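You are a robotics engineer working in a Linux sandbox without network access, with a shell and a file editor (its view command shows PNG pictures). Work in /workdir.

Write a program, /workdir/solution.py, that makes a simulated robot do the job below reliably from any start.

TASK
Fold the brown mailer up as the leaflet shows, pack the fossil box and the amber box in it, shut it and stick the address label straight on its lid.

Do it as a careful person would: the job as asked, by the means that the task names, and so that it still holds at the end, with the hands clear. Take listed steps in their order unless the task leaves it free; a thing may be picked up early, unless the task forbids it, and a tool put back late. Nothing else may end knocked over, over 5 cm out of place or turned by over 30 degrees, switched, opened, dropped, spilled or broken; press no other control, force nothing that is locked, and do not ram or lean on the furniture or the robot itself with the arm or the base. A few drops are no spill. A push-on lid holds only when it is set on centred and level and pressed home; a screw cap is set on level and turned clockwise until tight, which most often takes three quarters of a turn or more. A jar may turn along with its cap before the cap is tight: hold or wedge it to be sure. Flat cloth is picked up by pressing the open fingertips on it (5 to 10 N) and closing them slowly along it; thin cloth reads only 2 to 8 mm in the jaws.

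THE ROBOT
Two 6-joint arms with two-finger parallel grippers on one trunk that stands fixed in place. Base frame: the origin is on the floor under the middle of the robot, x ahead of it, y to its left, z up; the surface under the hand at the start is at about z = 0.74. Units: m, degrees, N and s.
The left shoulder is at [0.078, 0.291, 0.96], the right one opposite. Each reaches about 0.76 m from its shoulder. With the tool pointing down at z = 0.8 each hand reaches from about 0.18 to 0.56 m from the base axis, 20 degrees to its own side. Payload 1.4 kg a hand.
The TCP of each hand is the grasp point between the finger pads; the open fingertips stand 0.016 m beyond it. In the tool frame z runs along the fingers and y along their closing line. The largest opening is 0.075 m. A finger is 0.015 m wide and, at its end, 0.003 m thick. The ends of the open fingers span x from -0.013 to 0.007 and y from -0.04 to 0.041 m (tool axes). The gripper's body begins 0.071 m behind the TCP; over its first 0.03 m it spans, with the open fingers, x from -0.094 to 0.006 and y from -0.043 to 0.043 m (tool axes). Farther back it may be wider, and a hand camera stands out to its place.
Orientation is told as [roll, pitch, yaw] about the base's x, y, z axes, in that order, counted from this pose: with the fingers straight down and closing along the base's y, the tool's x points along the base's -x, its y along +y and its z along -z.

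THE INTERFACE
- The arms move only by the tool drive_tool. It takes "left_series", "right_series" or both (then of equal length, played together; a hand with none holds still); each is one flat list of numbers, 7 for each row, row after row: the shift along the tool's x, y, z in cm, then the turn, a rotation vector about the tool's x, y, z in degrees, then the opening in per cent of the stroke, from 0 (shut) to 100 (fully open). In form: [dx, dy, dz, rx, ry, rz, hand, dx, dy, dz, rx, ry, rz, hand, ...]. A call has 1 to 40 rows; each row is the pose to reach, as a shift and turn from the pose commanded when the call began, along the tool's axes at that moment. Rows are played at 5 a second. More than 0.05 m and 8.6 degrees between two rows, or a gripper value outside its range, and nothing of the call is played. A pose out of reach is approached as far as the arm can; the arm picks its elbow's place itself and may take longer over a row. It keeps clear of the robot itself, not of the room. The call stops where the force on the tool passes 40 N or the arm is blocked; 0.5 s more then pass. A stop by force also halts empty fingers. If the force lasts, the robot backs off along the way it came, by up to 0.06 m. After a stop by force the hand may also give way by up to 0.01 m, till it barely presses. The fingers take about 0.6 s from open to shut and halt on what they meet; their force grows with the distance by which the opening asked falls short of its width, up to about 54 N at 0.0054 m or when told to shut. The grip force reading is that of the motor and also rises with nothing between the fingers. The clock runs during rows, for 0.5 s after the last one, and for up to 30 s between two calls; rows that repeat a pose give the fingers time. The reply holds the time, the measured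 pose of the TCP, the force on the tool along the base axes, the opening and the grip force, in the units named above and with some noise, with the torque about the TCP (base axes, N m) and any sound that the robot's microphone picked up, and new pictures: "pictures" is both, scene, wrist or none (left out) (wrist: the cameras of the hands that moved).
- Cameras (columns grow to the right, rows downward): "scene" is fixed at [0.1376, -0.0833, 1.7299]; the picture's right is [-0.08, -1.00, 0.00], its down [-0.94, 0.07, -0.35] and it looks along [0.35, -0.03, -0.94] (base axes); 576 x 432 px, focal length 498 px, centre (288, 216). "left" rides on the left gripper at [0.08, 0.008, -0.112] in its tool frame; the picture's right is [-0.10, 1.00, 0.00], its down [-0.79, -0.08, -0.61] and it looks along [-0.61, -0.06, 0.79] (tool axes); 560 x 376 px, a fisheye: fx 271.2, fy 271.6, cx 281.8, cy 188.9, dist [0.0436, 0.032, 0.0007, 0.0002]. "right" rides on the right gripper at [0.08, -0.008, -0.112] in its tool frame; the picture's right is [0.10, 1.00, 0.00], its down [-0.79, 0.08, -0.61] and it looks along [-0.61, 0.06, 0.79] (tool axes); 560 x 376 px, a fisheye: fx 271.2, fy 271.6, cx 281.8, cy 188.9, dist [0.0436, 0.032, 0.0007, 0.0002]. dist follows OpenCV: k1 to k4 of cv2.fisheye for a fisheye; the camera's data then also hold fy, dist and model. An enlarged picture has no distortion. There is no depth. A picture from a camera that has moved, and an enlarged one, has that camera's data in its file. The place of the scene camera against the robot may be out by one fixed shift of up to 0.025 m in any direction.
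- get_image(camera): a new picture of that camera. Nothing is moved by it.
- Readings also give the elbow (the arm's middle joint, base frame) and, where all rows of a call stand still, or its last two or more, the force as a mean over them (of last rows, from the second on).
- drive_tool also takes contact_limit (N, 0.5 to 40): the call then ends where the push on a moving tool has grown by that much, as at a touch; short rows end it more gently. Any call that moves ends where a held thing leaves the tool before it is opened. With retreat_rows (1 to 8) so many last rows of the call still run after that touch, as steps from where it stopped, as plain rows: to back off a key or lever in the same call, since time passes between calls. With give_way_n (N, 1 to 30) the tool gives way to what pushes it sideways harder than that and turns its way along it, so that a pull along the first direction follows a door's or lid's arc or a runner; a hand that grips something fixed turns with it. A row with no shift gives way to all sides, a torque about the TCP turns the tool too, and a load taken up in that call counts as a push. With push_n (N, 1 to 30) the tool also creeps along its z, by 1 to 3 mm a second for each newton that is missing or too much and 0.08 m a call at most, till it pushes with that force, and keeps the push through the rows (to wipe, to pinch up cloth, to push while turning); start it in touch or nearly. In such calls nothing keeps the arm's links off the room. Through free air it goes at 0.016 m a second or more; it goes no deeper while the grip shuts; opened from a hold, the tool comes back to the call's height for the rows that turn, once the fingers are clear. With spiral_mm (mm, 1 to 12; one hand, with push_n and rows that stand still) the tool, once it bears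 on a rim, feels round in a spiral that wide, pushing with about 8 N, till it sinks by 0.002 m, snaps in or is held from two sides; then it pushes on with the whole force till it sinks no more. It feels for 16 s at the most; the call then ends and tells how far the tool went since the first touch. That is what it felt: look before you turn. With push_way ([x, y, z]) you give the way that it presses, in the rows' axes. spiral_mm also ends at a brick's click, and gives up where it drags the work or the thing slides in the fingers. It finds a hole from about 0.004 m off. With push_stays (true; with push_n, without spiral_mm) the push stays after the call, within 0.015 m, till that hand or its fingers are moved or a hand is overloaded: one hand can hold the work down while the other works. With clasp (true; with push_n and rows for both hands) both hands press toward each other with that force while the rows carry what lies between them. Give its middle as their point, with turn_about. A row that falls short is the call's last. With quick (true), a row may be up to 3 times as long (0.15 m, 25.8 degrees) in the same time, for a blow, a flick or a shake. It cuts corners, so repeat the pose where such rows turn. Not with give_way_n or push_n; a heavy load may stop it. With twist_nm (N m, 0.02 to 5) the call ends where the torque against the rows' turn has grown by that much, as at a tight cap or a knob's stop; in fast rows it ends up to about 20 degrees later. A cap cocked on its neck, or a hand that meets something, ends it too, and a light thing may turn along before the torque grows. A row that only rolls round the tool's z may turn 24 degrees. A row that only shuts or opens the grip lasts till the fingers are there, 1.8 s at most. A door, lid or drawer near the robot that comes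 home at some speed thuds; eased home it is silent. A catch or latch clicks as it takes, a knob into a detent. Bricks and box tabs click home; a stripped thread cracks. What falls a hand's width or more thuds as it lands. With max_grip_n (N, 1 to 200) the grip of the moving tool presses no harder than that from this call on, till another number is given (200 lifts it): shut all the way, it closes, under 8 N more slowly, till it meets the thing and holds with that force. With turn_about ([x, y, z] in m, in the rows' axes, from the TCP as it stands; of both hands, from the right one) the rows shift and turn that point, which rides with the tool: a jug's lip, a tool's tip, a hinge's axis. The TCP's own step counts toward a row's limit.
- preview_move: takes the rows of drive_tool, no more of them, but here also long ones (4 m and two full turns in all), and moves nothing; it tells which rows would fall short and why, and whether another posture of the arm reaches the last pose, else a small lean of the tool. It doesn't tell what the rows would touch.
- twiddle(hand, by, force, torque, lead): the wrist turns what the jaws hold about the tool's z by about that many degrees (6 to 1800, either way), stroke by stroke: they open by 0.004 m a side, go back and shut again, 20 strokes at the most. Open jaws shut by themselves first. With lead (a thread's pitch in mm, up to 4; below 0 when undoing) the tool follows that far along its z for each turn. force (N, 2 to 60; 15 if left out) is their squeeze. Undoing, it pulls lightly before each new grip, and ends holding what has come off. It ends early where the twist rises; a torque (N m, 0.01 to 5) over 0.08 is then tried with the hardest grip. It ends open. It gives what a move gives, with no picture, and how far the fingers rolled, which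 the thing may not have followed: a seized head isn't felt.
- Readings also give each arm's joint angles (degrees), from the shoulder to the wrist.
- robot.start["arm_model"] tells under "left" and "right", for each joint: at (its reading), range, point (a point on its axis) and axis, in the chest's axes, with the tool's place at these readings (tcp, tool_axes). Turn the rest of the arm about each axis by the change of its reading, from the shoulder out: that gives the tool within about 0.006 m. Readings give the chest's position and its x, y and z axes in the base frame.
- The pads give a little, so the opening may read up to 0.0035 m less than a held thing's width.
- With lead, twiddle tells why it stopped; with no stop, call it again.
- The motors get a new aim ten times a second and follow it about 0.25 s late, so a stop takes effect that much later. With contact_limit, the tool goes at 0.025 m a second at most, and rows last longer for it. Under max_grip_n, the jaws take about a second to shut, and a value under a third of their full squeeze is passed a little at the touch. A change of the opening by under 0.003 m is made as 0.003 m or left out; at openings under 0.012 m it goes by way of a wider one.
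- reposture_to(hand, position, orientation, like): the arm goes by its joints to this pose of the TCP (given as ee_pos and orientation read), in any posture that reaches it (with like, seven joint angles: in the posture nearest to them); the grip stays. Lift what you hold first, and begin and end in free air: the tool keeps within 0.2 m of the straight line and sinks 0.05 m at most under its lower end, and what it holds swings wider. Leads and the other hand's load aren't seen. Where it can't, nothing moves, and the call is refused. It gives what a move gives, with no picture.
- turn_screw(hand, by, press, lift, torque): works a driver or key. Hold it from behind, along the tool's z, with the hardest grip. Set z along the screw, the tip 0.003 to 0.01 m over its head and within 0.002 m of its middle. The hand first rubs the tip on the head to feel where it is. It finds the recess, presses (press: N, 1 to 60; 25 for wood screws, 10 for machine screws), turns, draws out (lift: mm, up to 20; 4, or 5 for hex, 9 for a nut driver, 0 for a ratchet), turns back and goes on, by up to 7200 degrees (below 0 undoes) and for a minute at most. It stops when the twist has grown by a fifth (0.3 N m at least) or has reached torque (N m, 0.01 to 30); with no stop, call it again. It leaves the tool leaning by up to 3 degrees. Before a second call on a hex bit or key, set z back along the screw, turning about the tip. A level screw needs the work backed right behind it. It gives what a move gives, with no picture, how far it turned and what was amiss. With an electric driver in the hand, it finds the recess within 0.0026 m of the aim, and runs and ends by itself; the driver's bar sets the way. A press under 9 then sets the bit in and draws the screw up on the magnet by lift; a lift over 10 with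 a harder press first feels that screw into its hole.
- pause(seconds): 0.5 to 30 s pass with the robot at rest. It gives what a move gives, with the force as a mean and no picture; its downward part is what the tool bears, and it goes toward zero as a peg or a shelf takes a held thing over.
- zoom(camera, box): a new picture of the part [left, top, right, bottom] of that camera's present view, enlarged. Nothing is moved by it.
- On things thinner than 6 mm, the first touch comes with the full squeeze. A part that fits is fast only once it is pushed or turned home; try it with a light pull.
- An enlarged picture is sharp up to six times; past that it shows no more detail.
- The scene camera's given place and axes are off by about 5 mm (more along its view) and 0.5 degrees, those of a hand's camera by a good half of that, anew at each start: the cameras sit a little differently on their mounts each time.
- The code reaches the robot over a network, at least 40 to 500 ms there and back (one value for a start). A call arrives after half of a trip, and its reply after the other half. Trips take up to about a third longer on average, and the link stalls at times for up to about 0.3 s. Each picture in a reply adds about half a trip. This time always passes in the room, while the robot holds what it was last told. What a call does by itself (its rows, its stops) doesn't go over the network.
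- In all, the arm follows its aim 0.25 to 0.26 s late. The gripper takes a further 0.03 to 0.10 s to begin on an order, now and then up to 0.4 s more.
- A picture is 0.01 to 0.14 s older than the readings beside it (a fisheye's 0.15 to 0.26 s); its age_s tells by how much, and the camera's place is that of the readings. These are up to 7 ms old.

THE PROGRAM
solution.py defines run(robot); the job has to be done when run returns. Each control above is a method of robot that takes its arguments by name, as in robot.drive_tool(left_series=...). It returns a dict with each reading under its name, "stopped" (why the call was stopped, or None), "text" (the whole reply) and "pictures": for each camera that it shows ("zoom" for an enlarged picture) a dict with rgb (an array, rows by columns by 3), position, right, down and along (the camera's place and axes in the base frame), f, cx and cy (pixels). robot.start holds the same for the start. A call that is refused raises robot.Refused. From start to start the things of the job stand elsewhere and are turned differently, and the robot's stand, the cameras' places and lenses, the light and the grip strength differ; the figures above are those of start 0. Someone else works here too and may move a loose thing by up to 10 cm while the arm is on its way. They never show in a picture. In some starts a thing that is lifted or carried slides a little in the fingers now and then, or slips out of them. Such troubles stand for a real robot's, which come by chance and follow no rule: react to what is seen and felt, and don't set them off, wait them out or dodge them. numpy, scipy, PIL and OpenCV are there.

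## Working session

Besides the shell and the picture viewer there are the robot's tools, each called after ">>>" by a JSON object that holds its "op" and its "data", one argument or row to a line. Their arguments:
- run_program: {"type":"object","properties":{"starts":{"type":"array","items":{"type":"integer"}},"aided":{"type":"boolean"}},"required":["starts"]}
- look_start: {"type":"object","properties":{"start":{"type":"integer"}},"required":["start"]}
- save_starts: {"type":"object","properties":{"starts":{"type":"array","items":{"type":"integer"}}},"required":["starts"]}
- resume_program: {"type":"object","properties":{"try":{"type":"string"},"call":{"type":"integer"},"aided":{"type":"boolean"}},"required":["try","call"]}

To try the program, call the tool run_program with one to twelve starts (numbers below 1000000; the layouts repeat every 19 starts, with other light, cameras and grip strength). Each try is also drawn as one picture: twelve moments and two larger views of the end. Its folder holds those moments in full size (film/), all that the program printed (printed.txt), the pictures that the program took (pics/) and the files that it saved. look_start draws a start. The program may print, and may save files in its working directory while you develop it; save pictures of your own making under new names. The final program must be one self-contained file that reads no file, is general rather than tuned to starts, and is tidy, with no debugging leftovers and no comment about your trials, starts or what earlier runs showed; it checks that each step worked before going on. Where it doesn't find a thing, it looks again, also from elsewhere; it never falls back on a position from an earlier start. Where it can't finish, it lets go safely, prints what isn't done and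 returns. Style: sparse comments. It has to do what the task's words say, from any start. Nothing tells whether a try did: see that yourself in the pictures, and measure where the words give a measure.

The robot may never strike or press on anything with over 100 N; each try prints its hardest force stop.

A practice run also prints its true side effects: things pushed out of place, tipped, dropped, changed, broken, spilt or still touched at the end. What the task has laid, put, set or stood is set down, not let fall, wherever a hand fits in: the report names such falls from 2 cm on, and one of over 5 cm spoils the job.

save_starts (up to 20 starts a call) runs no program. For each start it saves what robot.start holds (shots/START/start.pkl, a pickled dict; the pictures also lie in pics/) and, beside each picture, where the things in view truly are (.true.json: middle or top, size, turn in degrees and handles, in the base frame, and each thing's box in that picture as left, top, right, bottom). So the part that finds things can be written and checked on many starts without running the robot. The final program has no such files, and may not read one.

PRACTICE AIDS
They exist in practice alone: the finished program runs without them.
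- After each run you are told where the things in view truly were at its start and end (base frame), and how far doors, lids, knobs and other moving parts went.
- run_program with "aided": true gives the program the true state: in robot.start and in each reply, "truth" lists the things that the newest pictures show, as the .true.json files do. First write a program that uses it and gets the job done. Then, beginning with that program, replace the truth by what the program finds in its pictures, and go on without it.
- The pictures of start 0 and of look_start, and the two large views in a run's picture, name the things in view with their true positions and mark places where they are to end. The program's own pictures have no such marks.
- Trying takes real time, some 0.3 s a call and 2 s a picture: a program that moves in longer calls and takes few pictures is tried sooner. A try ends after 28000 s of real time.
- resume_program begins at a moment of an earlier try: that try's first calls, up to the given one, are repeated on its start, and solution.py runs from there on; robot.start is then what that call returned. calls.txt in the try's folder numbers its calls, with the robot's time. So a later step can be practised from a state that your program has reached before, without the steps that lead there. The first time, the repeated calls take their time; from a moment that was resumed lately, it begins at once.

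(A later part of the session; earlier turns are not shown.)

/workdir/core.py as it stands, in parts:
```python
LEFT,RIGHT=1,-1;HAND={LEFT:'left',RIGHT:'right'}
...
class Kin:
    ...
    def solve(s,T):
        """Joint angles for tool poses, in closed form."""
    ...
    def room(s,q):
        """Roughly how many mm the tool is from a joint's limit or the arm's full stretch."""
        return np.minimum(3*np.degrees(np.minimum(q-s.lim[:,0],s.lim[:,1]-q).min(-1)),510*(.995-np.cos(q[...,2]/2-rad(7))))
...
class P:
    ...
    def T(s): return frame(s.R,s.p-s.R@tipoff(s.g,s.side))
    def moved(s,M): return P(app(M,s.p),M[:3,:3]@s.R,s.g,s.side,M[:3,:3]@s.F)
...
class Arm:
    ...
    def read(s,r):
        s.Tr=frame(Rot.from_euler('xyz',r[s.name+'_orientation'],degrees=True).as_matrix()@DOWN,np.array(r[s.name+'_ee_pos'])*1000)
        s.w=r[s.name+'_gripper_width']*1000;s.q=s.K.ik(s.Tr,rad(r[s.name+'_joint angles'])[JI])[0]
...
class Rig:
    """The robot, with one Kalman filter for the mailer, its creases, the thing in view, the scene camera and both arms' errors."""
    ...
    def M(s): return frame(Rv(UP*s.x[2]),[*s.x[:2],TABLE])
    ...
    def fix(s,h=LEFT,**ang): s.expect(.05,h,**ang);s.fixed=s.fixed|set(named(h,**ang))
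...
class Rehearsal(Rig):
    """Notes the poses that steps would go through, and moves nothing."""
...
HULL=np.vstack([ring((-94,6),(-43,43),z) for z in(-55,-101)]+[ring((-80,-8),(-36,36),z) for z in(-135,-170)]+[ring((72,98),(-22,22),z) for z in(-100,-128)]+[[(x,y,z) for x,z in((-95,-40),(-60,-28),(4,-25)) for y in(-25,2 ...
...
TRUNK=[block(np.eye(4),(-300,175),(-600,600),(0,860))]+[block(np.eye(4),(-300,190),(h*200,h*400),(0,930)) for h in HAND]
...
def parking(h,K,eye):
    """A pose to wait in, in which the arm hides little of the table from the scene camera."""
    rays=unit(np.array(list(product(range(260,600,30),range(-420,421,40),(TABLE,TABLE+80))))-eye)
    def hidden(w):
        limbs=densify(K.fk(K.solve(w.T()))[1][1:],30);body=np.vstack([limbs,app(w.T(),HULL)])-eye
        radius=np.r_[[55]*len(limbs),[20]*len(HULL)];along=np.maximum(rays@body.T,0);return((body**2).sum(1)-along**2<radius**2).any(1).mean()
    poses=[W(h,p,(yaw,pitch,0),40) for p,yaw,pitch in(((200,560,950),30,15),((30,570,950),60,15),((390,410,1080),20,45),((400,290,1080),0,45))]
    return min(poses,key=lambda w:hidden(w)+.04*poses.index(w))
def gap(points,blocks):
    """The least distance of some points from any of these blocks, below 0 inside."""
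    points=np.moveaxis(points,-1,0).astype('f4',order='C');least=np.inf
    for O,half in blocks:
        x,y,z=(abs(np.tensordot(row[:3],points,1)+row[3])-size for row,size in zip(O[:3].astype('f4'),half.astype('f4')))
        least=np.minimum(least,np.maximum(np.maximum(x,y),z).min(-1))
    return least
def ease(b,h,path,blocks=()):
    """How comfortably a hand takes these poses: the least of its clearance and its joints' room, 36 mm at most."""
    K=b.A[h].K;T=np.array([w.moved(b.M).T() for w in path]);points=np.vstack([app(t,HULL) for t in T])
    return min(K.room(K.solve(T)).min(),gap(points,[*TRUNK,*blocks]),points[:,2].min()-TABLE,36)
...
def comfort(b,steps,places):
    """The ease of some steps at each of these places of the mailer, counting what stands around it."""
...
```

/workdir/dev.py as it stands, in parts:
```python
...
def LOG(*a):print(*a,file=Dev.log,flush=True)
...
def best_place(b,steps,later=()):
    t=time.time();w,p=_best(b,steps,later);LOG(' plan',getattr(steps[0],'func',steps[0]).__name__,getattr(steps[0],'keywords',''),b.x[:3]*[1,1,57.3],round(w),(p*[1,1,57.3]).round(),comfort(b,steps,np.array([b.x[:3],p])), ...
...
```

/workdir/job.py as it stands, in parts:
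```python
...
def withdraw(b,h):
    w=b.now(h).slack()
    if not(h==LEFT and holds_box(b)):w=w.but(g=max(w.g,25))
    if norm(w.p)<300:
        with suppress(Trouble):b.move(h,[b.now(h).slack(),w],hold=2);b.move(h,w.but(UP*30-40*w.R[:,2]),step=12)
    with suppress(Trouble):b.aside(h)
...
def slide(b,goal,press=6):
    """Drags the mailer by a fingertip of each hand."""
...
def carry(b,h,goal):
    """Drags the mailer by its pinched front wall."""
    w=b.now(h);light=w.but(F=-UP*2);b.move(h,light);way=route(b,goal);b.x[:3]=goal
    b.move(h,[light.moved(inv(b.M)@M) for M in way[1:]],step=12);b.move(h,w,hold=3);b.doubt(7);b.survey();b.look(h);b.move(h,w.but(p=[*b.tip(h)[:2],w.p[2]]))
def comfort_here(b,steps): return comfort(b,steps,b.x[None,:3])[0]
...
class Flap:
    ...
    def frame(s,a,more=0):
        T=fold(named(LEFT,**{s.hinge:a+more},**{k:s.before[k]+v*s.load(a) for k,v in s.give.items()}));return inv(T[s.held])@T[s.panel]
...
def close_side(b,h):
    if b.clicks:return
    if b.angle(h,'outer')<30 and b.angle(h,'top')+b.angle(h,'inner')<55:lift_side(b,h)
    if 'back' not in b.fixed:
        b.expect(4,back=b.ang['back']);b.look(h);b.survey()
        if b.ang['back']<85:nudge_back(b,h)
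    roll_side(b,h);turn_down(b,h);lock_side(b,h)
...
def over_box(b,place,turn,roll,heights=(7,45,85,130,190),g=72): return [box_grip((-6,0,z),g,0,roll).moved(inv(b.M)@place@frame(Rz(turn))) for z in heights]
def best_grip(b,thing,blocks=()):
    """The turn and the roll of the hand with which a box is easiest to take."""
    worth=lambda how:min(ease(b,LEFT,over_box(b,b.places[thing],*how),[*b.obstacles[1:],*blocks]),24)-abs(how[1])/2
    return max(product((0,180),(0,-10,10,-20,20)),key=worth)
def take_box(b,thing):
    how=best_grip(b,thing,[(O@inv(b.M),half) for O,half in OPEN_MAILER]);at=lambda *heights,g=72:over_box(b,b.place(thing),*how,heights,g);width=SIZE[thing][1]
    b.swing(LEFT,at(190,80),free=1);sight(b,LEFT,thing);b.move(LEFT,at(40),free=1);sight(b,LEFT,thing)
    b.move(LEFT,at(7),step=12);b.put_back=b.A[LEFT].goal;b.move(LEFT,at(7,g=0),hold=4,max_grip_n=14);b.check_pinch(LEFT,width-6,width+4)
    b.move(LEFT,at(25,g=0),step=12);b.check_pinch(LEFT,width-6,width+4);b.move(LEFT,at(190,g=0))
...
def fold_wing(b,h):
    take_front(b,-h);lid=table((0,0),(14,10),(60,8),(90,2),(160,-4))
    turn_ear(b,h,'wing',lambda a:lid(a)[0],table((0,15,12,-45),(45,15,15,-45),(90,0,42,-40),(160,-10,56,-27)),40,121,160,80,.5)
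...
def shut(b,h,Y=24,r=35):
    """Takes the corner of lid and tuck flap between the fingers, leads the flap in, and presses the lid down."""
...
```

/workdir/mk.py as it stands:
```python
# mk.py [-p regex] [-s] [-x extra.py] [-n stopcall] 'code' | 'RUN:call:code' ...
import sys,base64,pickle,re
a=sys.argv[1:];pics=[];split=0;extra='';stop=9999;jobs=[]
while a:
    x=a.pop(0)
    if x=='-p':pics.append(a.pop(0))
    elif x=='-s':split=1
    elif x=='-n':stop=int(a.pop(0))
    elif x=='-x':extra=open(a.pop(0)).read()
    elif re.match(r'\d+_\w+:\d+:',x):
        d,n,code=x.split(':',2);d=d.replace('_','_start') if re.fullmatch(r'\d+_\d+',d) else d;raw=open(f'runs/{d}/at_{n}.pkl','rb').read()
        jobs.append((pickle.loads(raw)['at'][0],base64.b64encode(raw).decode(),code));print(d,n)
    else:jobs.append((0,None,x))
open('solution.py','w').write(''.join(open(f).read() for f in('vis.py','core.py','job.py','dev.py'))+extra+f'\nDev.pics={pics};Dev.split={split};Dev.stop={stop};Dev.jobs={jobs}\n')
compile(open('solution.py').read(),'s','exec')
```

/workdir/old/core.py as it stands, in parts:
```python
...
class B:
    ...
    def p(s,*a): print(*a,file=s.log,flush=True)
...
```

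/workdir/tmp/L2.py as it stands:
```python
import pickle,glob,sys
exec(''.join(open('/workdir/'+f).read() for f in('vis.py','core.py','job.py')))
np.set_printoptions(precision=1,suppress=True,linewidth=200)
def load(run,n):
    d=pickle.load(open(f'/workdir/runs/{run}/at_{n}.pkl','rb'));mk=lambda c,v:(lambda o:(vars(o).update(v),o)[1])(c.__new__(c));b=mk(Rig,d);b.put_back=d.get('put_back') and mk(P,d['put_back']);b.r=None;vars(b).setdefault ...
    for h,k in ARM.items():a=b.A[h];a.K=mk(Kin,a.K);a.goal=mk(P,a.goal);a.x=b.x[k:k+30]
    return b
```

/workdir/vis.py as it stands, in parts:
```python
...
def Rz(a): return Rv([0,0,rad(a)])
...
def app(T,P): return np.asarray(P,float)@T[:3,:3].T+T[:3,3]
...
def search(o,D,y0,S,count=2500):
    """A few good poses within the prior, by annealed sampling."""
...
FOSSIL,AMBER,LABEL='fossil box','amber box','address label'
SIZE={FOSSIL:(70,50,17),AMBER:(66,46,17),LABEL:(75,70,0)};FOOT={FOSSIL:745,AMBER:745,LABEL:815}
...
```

```bash
cd /workdir && cat > tmp/bx.py <<'E'
exec(open('tmp/L2.py').read())
import os,json,time,re
runs={}
for d in sorted(glob.glob('runs/08[79]*')+glob.glob('runs/090*')):
    m=re.search(r'STAGE 1 call (\d+)',open(d+'/log.txt').read())
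    if m and os.path.exists(f'{d}/at_{m[1]}.pkl'):runs[int(d.split('start')[-1])%19]=d[5:],int(m[1])
for lay in sorted(runs):
    try:b=load(*runs[lay])
    except Exception as e:print(lay,e);continue
    t=json.load(open(f'shots/{lay}/pics/000_scene.true.json'));t={x['name']:x for x in(t['things'] if isinstance(t,dict) else t)}
    b.places={n:frame(Rz(t[n]['yaw']+90),[*np.array(t[n]['centre'][:2])*1000,745]) for n in(FOSSIL,AMBER)};b.x[:3]=410,0,0
    for h in HAND:b.fix(h,outer=89.6,top=82,inner=98,earF=90,earB=90,front=89.5,back=89.5)
    b.holding={};hows=[best_grip(b,n) for n in b.places];es=[round(ease(b,LEFT,over_box(b,b.places[n],*how),b.obstacles[1:])) for n,how in zip(b.places,hows)]
    b.reserved=[app(b.M@w.T(),HULL) for n in b.places for w in over_box(b,b.places[n],*best_grip(b,n))]
    steps=[partial(put_box,Y=Y) for Y in(-28,31)];t0=time.time();here=comfort_here(b,steps);w,p=best_place(b,steps)
    print(lay,hows,es,'here',round(here),'best',round(w),(p*[1,1,57.3]).round(),round(comfort(b,steps,p[None])[0]),round(time.time()-t0,1))
E
python3 tmp/bx.py
```

```text
0 [(0, 0), (0, 0)] [36, 36] here 36 best 27 [414.   0.   0.] 36 0.2
1 [(180, 0), (180, 0)] [36, 36] here 36 best 27 [414.   0.   0.] 36 0.2
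2 [(0, 0), (0, 0)] [36, -7] here 36 best 27 [414.   0.   0.] 36 0.2
3 [(180, 0), (180, 0)] [36, 36] here 32 best 27 [402.   0.   0.] 36 0.2
4 [(180, 0), (180, 0)] [-28, 36] here 36 best 27 [414.   0.   0.] 36 0.2
5 [(0, 0), (0, 0)] [36, 36] here 36 best 27 [414.   0.   0.] 36 0.2
6 [(180, 0), (180, 0)] [-31, 36] here 36 best 27 [414.   0.   0.] 36 0.2
7 [(180, 0), (180, 0)] [36, 36] here 36 best 27 [414. -20.   0.] 36 0.2
8 [(180, 0), (180, 0)] [36, 36] here 36 best 27 [414.   0.   0.] 36 0.2
9 [(0, 20), (180, -20)] [32, 25] here 36 best 27 [414.   0.   0.] 36 0.2
10 [(0, 0), (0, 0)] [36, 6] here 36 best 27 [414.   0.   0.] 36 0.3
11 [(0, -10), (180, 0)] [36, 36] here -1 best 26 [402. -40. -18.] 36 0.2
12 [(0, 0), (0, 0)] [36, 36] here 36 best 27 [414.   0.   0.] 36 0.2
13 [(0, 0), (0, -10)] [36, 24] here 36 best 27 [414.   0.   0.] 36 0.2
14 [(0, 0), (0, 0)] [36, -13] here 36 best 27 [414.   0.   0.] 36 0.2
15 [(0, 0), (0, 0)] [36, 33] here 36 best 27 [414.   0.   0.] 36 0.3
16 [(180, 0), (180, 0)] [36, 36] here 36 best 27 [414. -20.   0.] 36 0.3
17 [(180, 0), (180, 0)] [21, 36] here 36 best 27 [414.   0.   0.] 36 0.2
18 [(0, -10), (0, 0)] [24, 36] here 36 best 27 [414.   0.   0.] 36 0.2
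```

```bash
cd /workdir && cat >> tmp/bx.py <<'E'
    for n,how,e in zip(b.places,hows,es):
        if e<10:
            for w in over_box(b,b.places[n],*how):
                T=w.moved(b.M).T();K=b.A[1].K;q=K.solve(T);print('    ',T[:3,3].round(),'room',K.room(q).round(),np.degrees(q).round(),'gap',[round(float(gap(app(T,HULL),[k]))) for k in TRUNK[:2]])
E
python3 tmp/bx.py | grep -B1 -E "^    " | grep -v "^--" | cut -c1-110 | head -20; grep "take_box" runs/090_start23/log.txt | head -4 | cut -c1-120
```

```text
2 [(0, 0), (0, 0)] [36, -7] here 36 best 27 [414.   0.   0.] 36 0.2
     [330. 353. 765.] room 68.0 [-15.  13. 152. -13.  78. -21.] gap [8, -7]
     [330. 353. 803.] room 76.0 [-15.   3. 150.  -0.  78. -21.] gap [8, -7]
     [330. 353. 843.] room 90.0 [-15.  -5. 145.  12.  78. -21.] gap [22, -7]
     [330. 353. 888.] room 110.0 [-15. -11. 138.  25.  78. -21.] gap [65, 7]
     [330. 353. 948.] room 143.0 [-15. -15. 127.  40.  78. -21.] gap [125, 55]
4 [(180, 0), (180, 0)] [-28, 36] here 36 best 27 [414.   0.   0.] 36 0.2
     [312. 363. 765.] room 54.0 [-16.  10. 157. -17.  85.  -8.] gap [-13, -28]
     [312. 363. 803.] room 62.0 [-16.  -1. 154.  -3.  85.  -8.] gap [1, -28]
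     [312. 363. 843.] room 77.0 [-16. -10. 149.  11.  85.  -8.] gap [20, -25]
     [312. 363. 888.] room 98.0 [-16. -16. 142.  24.  85.  -8.] gap [65, -5]
     [312. 363. 948.] room 133.0 [-16. -20. 131.  40.  85.  -8.] gap [119, 55]
6 [(180, 0), (180, 0)] [-31, 36] here 36 best 27 [414.   0.   0.] 36 0.2
     [291. 373. 765.] room 49.0 [-23.   8. 159. -13.  74. -29.] gap [-31, -28]
     [291. 373. 803.] room 58.0 [-23.  -4. 156.   2.  74. -29.] gap [-17, -28]
     [291. 373. 843.] room 73.0 [-23. -12. 151.  16.  74. -29.] gap [20, -28]
     [291. 373. 888.] room 95.0 [-23. -19. 143.  29.  74. -29.] gap [65, -5]
     [291. 373. 948.] room 130.0 [-23. -22. 131.  45.  74. -29.] gap [108, 55]
10 [(0, 0), (0, 0)] [36, 6] here 36 best 27 [414.   0.   0.] 36 0.2
     [346. 362. 765.] room 76.0 [-12.  15. 150. -15.  89.  -1.] gap [21, 6]
   412 take_box<step l [-148.  319.   85.] err [ 0.2  1.2 -0.6] F [-0.  -0.5  0.8] w 72.2
   414 take_box<step l [-149.  321.   45.] err [-0.8  0.9 -1.5] F [-0.  -0.7  1.7] w 72.2
   416 take_box<step l [-150.  321.   12.] err [0.3 1.2 1. ] F [ 0.1 -0.1 -0.7] w 72.2
   417 take_box<step l [-150.  321.   12.] err [-0.   1.3  0.9] F [ 0.1 -0.2 -0.6] w 49.0
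```

```bash
cd /workdir && cat > tmp/inj2.py <<'E'
_sv=Rig.survey
def survey(s,thing=None):
    if thing and int(s.eye.T[0,3])%3==0:LOG('* INJECT no scene view of',thing);return 0
    return _sv(s,thing)
Rig.survey=survey
E
cat > tmp/reh.py <<'E'
exec(open('tmp/L2.py').read())
b=load('090_start34',sorted(int(f.split('at_')[1][:-4]) for f in glob.glob('runs/090_start34/at_*'))[-8]);b.parked={h:parking(h,a.K,b.eye.T[:3,3]) for h,a in b.A.items()}
b.places={n:frame(Rz(10),[484,263,745]) for n in SIZE}
find=lambda b,t:1;find_mailer=lambda b:1;Rehearsal.anchor=lambda *a:1
for name,f in dict(take=lambda t:take_box(t,FOSSIL),put=put_box,shut=lambda t:shut(t,1),lab=take_label,lay=lay_label,on=label_on_lid,sm=smooth_label,wd=lambda t:withdraw(t,1),carry=lambda t:carry(t,1,t.x[:3]+[20,20,.1]),slide=lambda t:slide(t,t.x[:3]+[40,20,.1]),wing=lambda t:fold_wing(t,1),side=lambda t:(setattr(t,'clicks',0),close_side(t,1)),way=make_way).items():
    t=Rehearsal(b);f(t);print(name,[len(v) for v in t.poses.values()],end='; ')
E
python3 tmp/reh.py && python3 mk.py -x tmp/inj2.py 'rest(b)'
```

```text
take [7, 1]; put [9, 1]; shut [22, 1]; lab [0, 17]; lay [5, 11]; on [0, 2]; sm [0, 20]; wd [0, 1]; carry [9, 1]; slide [13, 14]; wing [19, 1]; side [34, 1]; way [0, 4]; 
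```

>>> {"op": "run_program", "data": {
  "starts": [200,218,210,211,214,215,221,226,225,227,209,22],
  "aided": true
}}

```text
start 200: the program ran to its end; ended at 1555 s after 521 calls; force stops 0; side effects: none; picture: runs/093_start200/film.png
truly, at the start (base frame, m): brown mailer middle [0.338, 0.067, 0.741], turned -110.0 degrees; fossil box middle [0.455, 0.383, 0.753], turned -79.0 degrees; brown mailer inside top [0.342, 0.065, 0.743], turned -110.0 degrees; amber box middle [0.361, 0.365, 0.753], turned -79.0 degrees; address label middle [0.397, -0.241, 0.815], turned -89.0 degrees; brown mailer right outer wall middle [0.299, -0.042, 0.741], turned to -0.0 degrees (shut 90.0, open 0.0); brown mailer right front ear middle [0.225, -0.005, 0.741], turned to -0.0 degrees (shut 90.0, open 0.0); brown mailer right wall top middle [0.288, -0.073, 0.741], turned to 0.0 degrees (shut 90.0, open 0.0); brown mailer left front ear middle [0.296, 0.194, 0.741], turned to -0.0 degrees (shut 90.0, open 0.0); brown mailer right inner wall middle [0.277, -0.103, 0.741], turned to 0.0 degrees (shut 90.0, open 0.0); brown mailer left inner wall middle [0.399, 0.237, 0.741], turned to 0.0 degrees (shut 90.0, open 0.0); brown mailer front wall middle [0.26, 0.095, 0.741], turned to 0.0 degrees (shut 90.0, open 0.0); brown mailer right back ear middle [0.379, -0.061, 0.741], turned to 0.0 degrees (shut 90.0, open 0.0); brown mailer left wall top middle [0.388, 0.206, 0.741], turned to 0.0 degrees (shut 90.0, open 0.0); brown mailer left outer wall middle [0.377, 0.176, 0.741], turned to -0.0 degrees (shut 90.0, open 0.0); swap tray middle [0.408, 0.374, 0.746], turned -79.0 degrees
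truly, at the end (base frame, m): address label middle [0.438, 0.058, 0.8], turned -62.0 degrees; swap tray middle [0.408, 0.374, 0.746], turned -79.0 degrees; yellow t-shirt middle [0.556, -0.475, 0.785], its own corners (two of the hem, then the upper outer ends) [[0.554, -0.538, 0.747], [0.551, -0.486, 0.746], [0.652, -0.419, 0.746], [0.473, -0.524, 0.746]], the middle of its top edge [0.58, -0.422, 0.761], 16% lying open; washing trug middle [0.56, -0.477, 0.775], turned -90.0 degrees
truly, parts that move: brown mailer right outer wall turns from 90 (shut) to 0 (open) degrees: -0 at the start, -0 to 90.5 on the way, 89.6 at the end; brown mailer right front ear turns from 90 (shut) to 0 (open) degrees: -0 at the start, -1.9 to 152.4 on the way, 89.5 at the end; brown mailer right wall top turns from 90 (shut) to 0 (open) degrees: 0 at the start, 0 to 99 on the way, 81.8 at the end; brown mailer left front ear turns from 90 (shut) to 0 (open) degrees: -0 at the start, -0 to 149.5 on the way, 89.5 at the end; brown mailer right inner wall turns from 90 (shut) to 0 (open) degrees: 0 at the start, -3.3 to 112.7 on the way, 97.4 at the end; brown mailer left inner wall turns from 90 (shut) to 0 (open) degrees: 0 at the start, -3.4 to 112.6 on the way, 97.9 at the end; brown mailer front wall turns from 90 (shut) to 0 (open) degrees: 0 at the start, 0 to 94.9 on the way, 89.3 at the end; brown mailer right back ear turns from 90 (shut) to 0 (open) degrees: 0 at the start, -22.9 to 153.4 on the way, 89.5 at the end
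packing the amber box: the amber box is not to be seen
sticking the label on: [470.  78. 861.] is out of reach for the right arm
sticking the label on: [390.  70. 929.] is out of reach for the right arm
sticking the label on: [390.  70. 929.] is out of reach for the right arm

start 218: the program ran to its end; ended at 1670 s after 519 calls; force stops 1, the hardest at 40 N; side effects: none; picture: runs/093_start218/film.png
truly, at the start (base frame, m): brown mailer middle [0.462, 0.128, 0.741], turned -85.0 degrees; fossil box middle [0.604, 0.326, 0.753], turned -169.0 degrees; brown mailer inside top [0.466, 0.129, 0.743], turned -85.0 degrees; amber box middle [0.586, 0.42, 0.753], turned -169.0 degrees; address label middle [0.502, -0.253, 0.815], turned -50.0 degrees; brown mailer right front ear middle [0.388, 0.016, 0.741], turned to -0.0 degrees (shut 90.0, open 0.0); brown mailer front wall middle [0.379, 0.122, 0.741], turned to 0.0 degrees (shut 90.0, open 0.0); brown mailer right wall top middle [0.474, -0.019, 0.741], turned to 0.0 degrees (shut 90.0, open 0.0); brown mailer right outer wall middle [0.471, 0.013, 0.741], turned to -0.0 degrees (shut 90.0, open 0.0); brown mailer right inner wall middle [0.476, -0.052, 0.741], turned to 0.0 degrees (shut 90.0, open 0.0); brown mailer left front ear middle [0.371, 0.228, 0.741], turned to -0.0 degrees (shut 90.0, open 0.0); brown mailer left inner wall middle [0.447, 0.308, 0.741], turned to 0.0 degrees (shut 90.0, open 0.0); brown mailer right back ear middle [0.552, 0.029, 0.741], turned to 0.0 degrees (shut 90.0, open 0.0); label feeder middle [0.537, -0.224, 0.777], turned -50.0 degrees; brown mailer left wall top middle [0.45, 0.276, 0.741], turned to 0.0 degrees (shut 90.0, open 0.0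); brown mailer back wall middle [0.545, 0.135, 0.741], turned to -0.0 degrees (shut 90.0, open 0.0)
truly, at the end (base frame, m): address label middle [0.454, 0.056, 0.8], turned -62.0 degrees
truly, parts that move: brown mailer right front ear turns from 90 (shut) to 0 (open) degrees: -0 at the start, -2.8 to 146.6 on the way, 89.5 at the end; brown mailer front wall turns from 90 (shut) to 0 (open) degrees: 0 at the start, 0 to 95.6 on the way, 89.3 at the end; brown mailer right wall top turns from 90 (shut) to 0 (open) degrees: 0 at the start, 0 to 99.1 on the way, 81.4 at the end; brown mailer right outer wall turns from 90 (shut) to 0 (open) degrees: -0 at the start, -0 to 90.5 on the way, 89.6 at the end; brown mailer right inner wall turns from 90 (shut) to 0 (open) degrees: 0 at the start, -3.7 to 110.7 on the way, 97.8 at the end; brown mailer left front ear turns from 90 (shut) to 0 (open) degrees: -0 at the start, -0 to 145.8 on the way, 89.5 at the end; brown mailer left inner wall turns from 90 (shut) to 0 (open) degrees: 0 at the start, -4.3 to 111 on the way, 97.8 at the end; brown mailer right back ear turns from 90 (shut) to 0 (open) degrees: 0 at the start, -23.3 to 154.8 on the way, 89.5 at the end
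moving the mailer: stopped in row 3 (right hand): the force on the tool passed its limit at 40 N (the readings are from after the stop); the commanded pose is now the measured one

start 210: the program ran to its end; ended at 1674 s after 580 calls; force stops 0; side effects: none; picture: runs/093_start210/film.png
truly, at the start (base frame, m): brown mailer middle [0.402, 0.004, 0.741], turned -125.0 degrees; fossil box middle [0.434, 0.348, 0.753], turned 109.0 degrees; brown mailer inside top [0.405, 0.002, 0.743], turned -125.0 degrees; amber box middle [0.525, 0.379, 0.753], turned 109.0 degrees; address label middle [0.468, -0.306, 0.815], turned -56.0 degrees; brown mailer right outer wall middle [0.336, -0.09, 0.741], turned to -0.0 degrees (shut 90.0, open 0.0); brown mailer right wall top middle [0.317, -0.117, 0.741], turned to 0.0 degrees (shut 90.0, open 0.0); brown mailer right inner wall middle [0.298, -0.143, 0.741], turned to 0.0 degrees (shut 90.0, open 0.0); brown mailer right front ear middle [0.274, -0.035, 0.741], turned to -0.0 degrees (shut 90.0, open 0.0); brown mailer right back ear middle [0.408, -0.13, 0.741], turned to 0.0 degrees (shut 90.0, open 0.0); brown mailer front wall middle [0.334, 0.052, 0.741], turned to 0.0 degrees (shut 90.0, open 0.0); brown mailer back wall middle [0.47, -0.044, 0.741], turned to -0.0 degrees (shut 90.0, open 0.0); brown mailer right lid wing middle [0.482, -0.17, 0.741], turned to 0.0 degrees (shut 90.0, open 0.0); brown mailer left front ear middle [0.396, 0.139, 0.741], turned to -0.0 degrees (shut 90.0, open 0.0); brown mailer lid middle [0.537, -0.091, 0.741], turned to -0.0 degrees (shut 90.0, open 0.0); label feeder middle [0.506, -0.281, 0.777], turned -56.0 degrees
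truly, at the end (base frame, m): brown mailer inside top [0.419, 0.015, 0.743], turned -61.0 degrees; address label middle [0.395, -0.018, 0.8], turned -61.0 degrees; brown mailer lid middle [0.415, 0.013, 0.798], turned to 91.3 degrees (shut 90.0, open 0.0); brown mailer right wall top middle [0.455, -0.059, 0.801], turned to 81.0 degrees (shut 90.0, open 0.0); brown mailer back wall middle [0.462, 0.039, 0.771], turned to 91.2 degrees (shut 90.0, open 0.0); brown mailer right lid wing middle [0.452, -0.051, 0.777], turned to 90.7 degrees (shut 90.0, open 0.0); brown mailer right inner wall middle [0.453, -0.056, 0.773], turned to 98.2 degrees (shut 90.0, open 0.0); brown mailer left wall top middle [0.375, 0.086, 0.801], turned to 81.1 degrees (shut 90.0, open 0.0); brown mailer right outer wall middle [0.457, -0.062, 0.771], turned to 89.6 degrees (shut 90.0, open 0.0); brown mailer tuck flap middle [0.37, -0.012, 0.77], turned to 88.2 degrees (shut 90.0, open 0.0); brown mailer front wall middle [0.367, -0.013, 0.771], turned to 89.2 degrees (shut 90.0, open 0.0); brown mailer left lid wing middle [0.38, 0.079, 0.777], turned to 89.6 degrees (shut 90.0, open 0.0); brown mailer right front ear middle [0.428, -0.074, 0.77], turned to 89.5 degrees (shut 90.0, open 0.0); brown mailer left inner wall middle [0.377, 0.082, 0.773], turned to 98.1 degrees (shut 90.0, open 0.0); brown mailer left outer wall middle [0.373, 0.088, 0.771], turned to 89.6 degrees (shut 90.0, open 0.0); brown mailer left front ear middle [0.348, 0.071, 0.77], turned to 89.5 degrees (shut 90.0, open 0.0)
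truly, parts that move: brown mailer right outer wall turns from 90 (shut) to 0 (open) degrees: -0 at the start, -0 to 90.5 on the way, 89.6 at the end; brown mailer right wall top turns from 90 (shut) to 0 (open) degrees: 0 at the start, 0 to 98.2 on the way, 81 at the end; brown mailer right inner wall turns from 90 (shut) to 0 (open) degrees: 0 at the start, -3.9 to 110.9 on the way, 98.2 at the end; brown mailer right front ear turns from 90 (shut) to 0 (open) degrees: -0 at the start, -1.4 to 155.3 on the way, 89.5 at the end; brown mailer right back ear turns from 90 (shut) to 0 (open) degrees: 0 at the start, -19.7 to 150.4 on the way, 89.5 at the end; brown mailer front wall turns from 90 (shut) to 0 (open) degrees: 0 at the start, 0 to 96.8 on the way, 89.2 at the end; brown mailer back wall turns from 90 (shut) to 0 (open) degrees: -0 at the start, -0 to 144.9 on the way, 91.2 at the end; brown mailer right lid wing turns from 90 (shut) to 0 (open) degrees: 0 at the start, 0 to 151.8 on the way, 90.7 at the end

start 211: the program ran to its end; ended at 158 s after 83 calls; force stops 0; side effects: none; picture: runs/093_start211/film.png
truly, at the start (base frame, m): brown mailer middle [0.372, 0.057, 0.741], turned -115.0 degrees; fossil box middle [0.441, 0.336, 0.753], turned -99.0 degrees; brown mailer inside top [0.376, 0.055, 0.743], turned -115.0 degrees; amber box middle [0.346, 0.351, 0.753], turned -99.0 degrees; address label middle [0.432, -0.24, 0.815], turned -81.0 degrees; brown mailer right front ear middle [0.253, -0.005, 0.741], turned to -0.0 degrees (shut 90.0, open 0.0); brown mailer right outer wall middle [0.324, -0.048, 0.741], turned to -0.0 degrees (shut 90.0, open 0.0); brown mailer right wall top middle [0.31, -0.078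, 0.741], turned to 0.0 degrees (shut 90.0, open 0.0); brown mailer right inner wall middle [0.296, -0.107, 0.741], turned to 0.0 degrees (shut 90.0, open 0.0); brown mailer front wall middle [0.297, 0.092, 0.741], turned to 0.0 degrees (shut 90.0, open 0.0); brown mailer right back ear middle [0.402, -0.074, 0.741], turned to 0.0 degrees (shut 90.0, open 0.0); brown mailer left front ear middle [0.342, 0.187, 0.741], turned to -0.0 degrees (shut 90.0, open 0.0); swap tray middle [0.394, 0.343, 0.746], turned -99.0 degrees; brown mailer back wall middle [0.448, 0.021, 0.741], turned to -0.0 degrees (shut 90.0, open 0.0); brown mailer left wall top middle [0.435, 0.191, 0.741], turned to 0.0 degrees (shut 90.0, open 0.0); brown mailer left inner wall middle [0.448, 0.22, 0.741], turned to 0.0 degrees (shut 90.0, open 0.0)
truly, at the end (base frame, m): brown mailer middle [0.372, 0.057, 0.741], turned -115.0 degrees; fossil box middle [0.441, 0.336, 0.753], turned -99.0 degrees; brown mailer inside top [0.376, 0.055, 0.743], turned -115.0 degrees; amber box middle [0.346, 0.351, 0.753], turned -99.0 degrees; address label middle [0.432, -0.24, 0.815], turned -81.0 degrees; swap tray middle [0.394, 0.343, 0.746], turned -99.0 degrees; yellow t-shirt middle [0.606, -0.475, 0.785], its own corners (two of the hem, then the upper outer ends) [[0.604, -0.538, 0.747], [0.601, -0.486, 0.746], [0.702, -0.419, 0.746], [0.523, -0.524, 0.746]], the middle of its top edge [0.63, -0.422, 0.761], 16% lying open
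truly, parts that move: brown mailer right front ear turns from 90 (shut) to 0 (open) degrees: -0 at the start, -0 to -0 on the way, -0 at the end; brown mailer right outer wall turns from 90 (shut) to 0 (open) degrees: -0 at the start, -0 to -0 on the way, -0 at the end; brown mailer right wall top turns from 90 (shut) to 0 (open) degrees: 0 at the start, 0 to 0 on the way, 0 at the end; brown mailer right inner wall turns from 90 (shut) to 0 (open) degrees: 0 at the start, 0 to 0 on the way, 0 at the end; brown mailer front wall turns from 90 (shut) to 0 (open) degrees: 0 at the start, 0 to 0 on the way, 0 at the end; brown mailer right back ear turns from 90 (shut) to 0 (open) degrees: 0 at the start, 0 to 0 on the way, 0 at the end; brown mailer left front ear turns from 90 (shut) to 0 (open) degrees: -0 at the start, -0 to -0 on the way, -0 at the end; brown mailer back wall turns from 90 (shut) to 0 (open) degrees: -0 at the start, -0 to -0 on the way, -0 at the end
finding the mailer: the amber box is not to be seen
finding the mailer: the amber box is not to be seen
finding the mailer: the amber box is not to be seen

start 214: the program ran to its end; ended at 1377 s after 478 calls; force stops 0; side effects: none; picture: runs/093_start214/film.png
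truly, at the start (base frame, m): brown mailer middle [0.4, -0.051, 0.741], turned -121.0 degrees; fossil box middle [0.503, 0.306, 0.753], turned -79.0 degrees; brown mailer inside top [0.403, -0.053, 0.743], turned -121.0 degrees; amber box middle [0.409, 0.287, 0.753], turned -79.0 degrees; address label middle [0.451, -0.375, 0.815], turned -85.0 degrees; brown mailer right outer wall middle [0.341, -0.15, 0.741], turned to -0.0 degrees (shut 90.0, open 0.0); brown mailer right front ear middle [0.275, -0.1, 0.741], turned to -0.0 degrees (shut 90.0, open 0.0); brown mailer right wall top middle [0.324, -0.178, 0.741], turned to 0.0 degrees (shut 90.0, open 0.0); brown mailer right inner wall middle [0.307, -0.206, 0.741], turned to 0.0 degrees (shut 90.0, open 0.0); brown mailer front wall middle [0.328, -0.008, 0.741], turned to 0.0 degrees (shut 90.0, open 0.0); brown mailer right back ear middle [0.416, -0.184, 0.741], turned to 0.0 degrees (shut 90.0, open 0.0); brown mailer back wall middle [0.472, -0.094, 0.741], turned to -0.0 degrees (shut 90.0, open 0.0); brown mailer right lid wing middle [0.493, -0.218, 0.741], turned to 0.0 degrees (shut 90.0, open 0.0); brown mailer left front ear middle [0.384, 0.082, 0.741], turned to -0.0 degrees (shut 90.0, open 0.0); brown mailer left outer wall middle [0.459, 0.048, 0.741], turned to -0.0 degrees (shut 90.0, open 0.0); brown mailer lid middle [0.542, -0.136, 0.741], turned to -0.0 degrees (shut 90.0, open 0.0)
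truly, at the end (base frame, m): brown mailer middle [0.422, 0.015, 0.741], turned -60.0 degrees; address label middle [0.434, -0.001, 0.8], turned -60.0 degrees; label feeder middle [0.496, -0.371, 0.777], turned -85.0 degrees; swap tray middle [0.456, 0.297, 0.746], turned -79.0 degrees
truly, parts that move: brown mailer right outer wall turns from 90 (shut) to 0 (open) degrees: -0 at the start, -0 to 90.4 on the way, 89.6 at the end; brown mailer right front ear turns from 90 (shut) to 0 (open) degrees: -0 at the start, -3.4 to 147.8 on the way, 89.5 at the end; brown mailer right wall top turns from 90 (shut) to 0 (open) degrees: 0 at the start, 0 to 98.2 on the way, 80.8 at the end; brown mailer right inner wall turns from 90 (shut) to 0 (open) degrees: 0 at the start, -3.6 to 111.3 on the way, 98.4 at the end; brown mailer front wall turns from 90 (shut) to 0 (open) degrees: 0 at the start, 0 to 95.1 on the way, 89.4 at the end; brown mailer right back ear turns from 90 (shut) to 0 (open) degrees: 0 at the start, -19.9 to 150.6 on the way, 89.5 at the end; brown mailer back wall turns from 90 (shut) to 0 (open) degrees: -0 at the start, -0 to 144.9 on the way, 91.1 at the end; brown mailer right lid wing turns from 90 (shut) to 0 (open) degrees: 0 at the start, -0.6 to 155.7 on the way, 93.2 at the end

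start 215: the program ran to its end; ended at 1428 s after 493 calls; force stops 1, the hardest at 40 N; side effects: none; picture: runs/093_start215/film.png
truly, at the start (base frame, m): brown mailer middle [0.313, 0.094, 0.741], turned -62.0 degrees; fossil box middle [0.307, 0.371, 0.753], turned 81.0 degrees; brown mailer inside top [0.316, 0.096, 0.743], turned -62.0 degrees; amber box middle [0.402, 0.355, 0.753], turned 81.0 degrees; address label middle [0.344, -0.268, 0.815], turned -69.0 degrees; brown mailer right front ear middle [0.291, -0.038, 0.741], turned to -0.0 degrees (shut 90.0, open 0.0); brown mailer left back ear middle [0.335, 0.226, 0.741], turned to 0.0 degrees (shut 90.0, open 0.0); brown mailer left wall top middle [0.242, 0.225, 0.741], turned to 0.0 degrees (shut 90.0, open 0.0); brown mailer left inner wall middle [0.227, 0.253, 0.741], turned to 0.0 degrees (shut 90.0, open 0.0); brown mailer right outer wall middle [0.367, -0.008, 0.741], turned to -0.0 degrees (shut 90.0, open 0.0); brown mailer front wall middle [0.239, 0.055, 0.741], turned to 0.0 degrees (shut 90.0, open 0.0); brown mailer left outer wall middle [0.258, 0.196, 0.741], turned to -0.0 degrees (shut 90.0, open 0.0); brown mailer right wall top middle [0.383, -0.037, 0.741], turned to 0.0 degrees (shut 90.0, open 0.0); brown mailer right inner wall middle [0.398, -0.065, 0.741], turned to 0.0 degrees (shut 90.0, open 0.0); swap tray middle [0.354, 0.363, 0.746], turned 81.0 degrees; brown mailer left lid wing middle [0.413, 0.257, 0.741], turned to 0.0 degrees (shut 90.0, open 0.0)
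truly, at the end (base frame, m): brown mailer middle [0.424, 0.053, 0.741], turned -61.0 degrees; address label middle [0.439, 0.039, 0.8], turned -60.0 degrees; swap tray middle [0.355, 0.374, 0.746], turned 86.0 degrees; label feeder middle [0.386, -0.252, 0.777], turned -69.0 degrees; yellow t-shirt middle [0.556, -0.475, 0.785], its own corners (two of the hem, then the upper outer ends) [[0.554, -0.538, 0.747], [0.551, -0.486, 0.746], [0.652, -0.419, 0.746], [0.473, -0.524, 0.746]], the middle of its top edge [0.58, -0.422, 0.761], 16% lying open; washing trug middle [0.56, -0.477, 0.775], turned -90.0 degrees
truly, parts that move: brown mailer right front ear turns from 90 (shut) to 0 (open) degrees: -0 at the start, -2.6 to 148.9 on the way, 89.5 at the end; brown mailer left back ear turns from 90 (shut) to 0 (open) degrees: 0 at the start, -21.5 to 169.4 on the way, 89.5 at the end; brown mailer left wall top turns from 90 (shut) to 0 (open) degrees: 0 at the start, -0.1 to 99 on the way, 81.3 at the end; brown mailer left inner wall turns from 90 (shut) to 0 (open) degrees: 0 at the start, -1.4 to 112.1 on the way, 98 at the end; brown mailer right outer wall turns from 90 (shut) to 0 (open) degrees: -0 at the start, -0 to 90.4 on the way, 89.6 at the end; brown mailer front wall turns from 90 (shut) to 0 (open) degrees: 0 at the start, 0 to 95.8 on the way, 89.4 at the end; brown mailer left outer wall turns from 90 (shut) to 0 (open) degrees: -0 at the start, -0 to 90.7 on the way, 89.6 at the end; brown mailer right wall top turns from 90 (shut) to 0 (open) degrees: 0 at the start, 0 to 99.3 on the way, 81.4 at the end

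start 221: the program ran to its end; ended at 1156 s after 419 calls; force stops 0; side effects: none; picture: runs/093_start221/film.png
truly, at the start (base frame, m): brown mailer middle [0.475, -0.048, 0.741], turned -95.0 degrees; fossil box middle [0.562, 0.297, 0.753], turned -102.0 degrees; brown mailer inside top [0.479, -0.049, 0.743], turned -95.0 degrees; amber box middle [0.468, 0.318, 0.753], turned -102.0 degrees; address label middle [0.549, -0.262, 0.815], turned -97.0 degrees; brown mailer right inner wall middle [0.46, -0.228, 0.741], turned to 0.0 degrees (shut 90.0, open 0.0); swap tray middle [0.515, 0.307, 0.746], turned -102.0 degrees; brown mailer right wall top middle [0.463, -0.196, 0.741], turned to 0.0 degrees (shut 90.0, open 0.0); brown mailer right front ear middle [0.384, -0.147, 0.741], turned to -0.0 degrees (shut 90.0, open 0.0); brown mailer right outer wall middle [0.465, -0.163, 0.741], turned to -0.0 degrees (shut 90.0, open 0.0); label feeder middle [0.594, -0.268, 0.777], turned -97.0 degrees
truly, at the end (base frame, m): brown mailer middle [0.394, 0.0, 0.741], turned -95.0 degrees; fossil box middle [0.388, -0.025, 0.751], turned 172.0 degrees; brown mailer inside top [0.398, 0.0, 0.743], turned -95.0 degrees; amber box middle [0.468, 0.318, 0.753], turned -102.0 degrees; address label middle [0.549, -0.262, 0.815], turned -97.0 degrees
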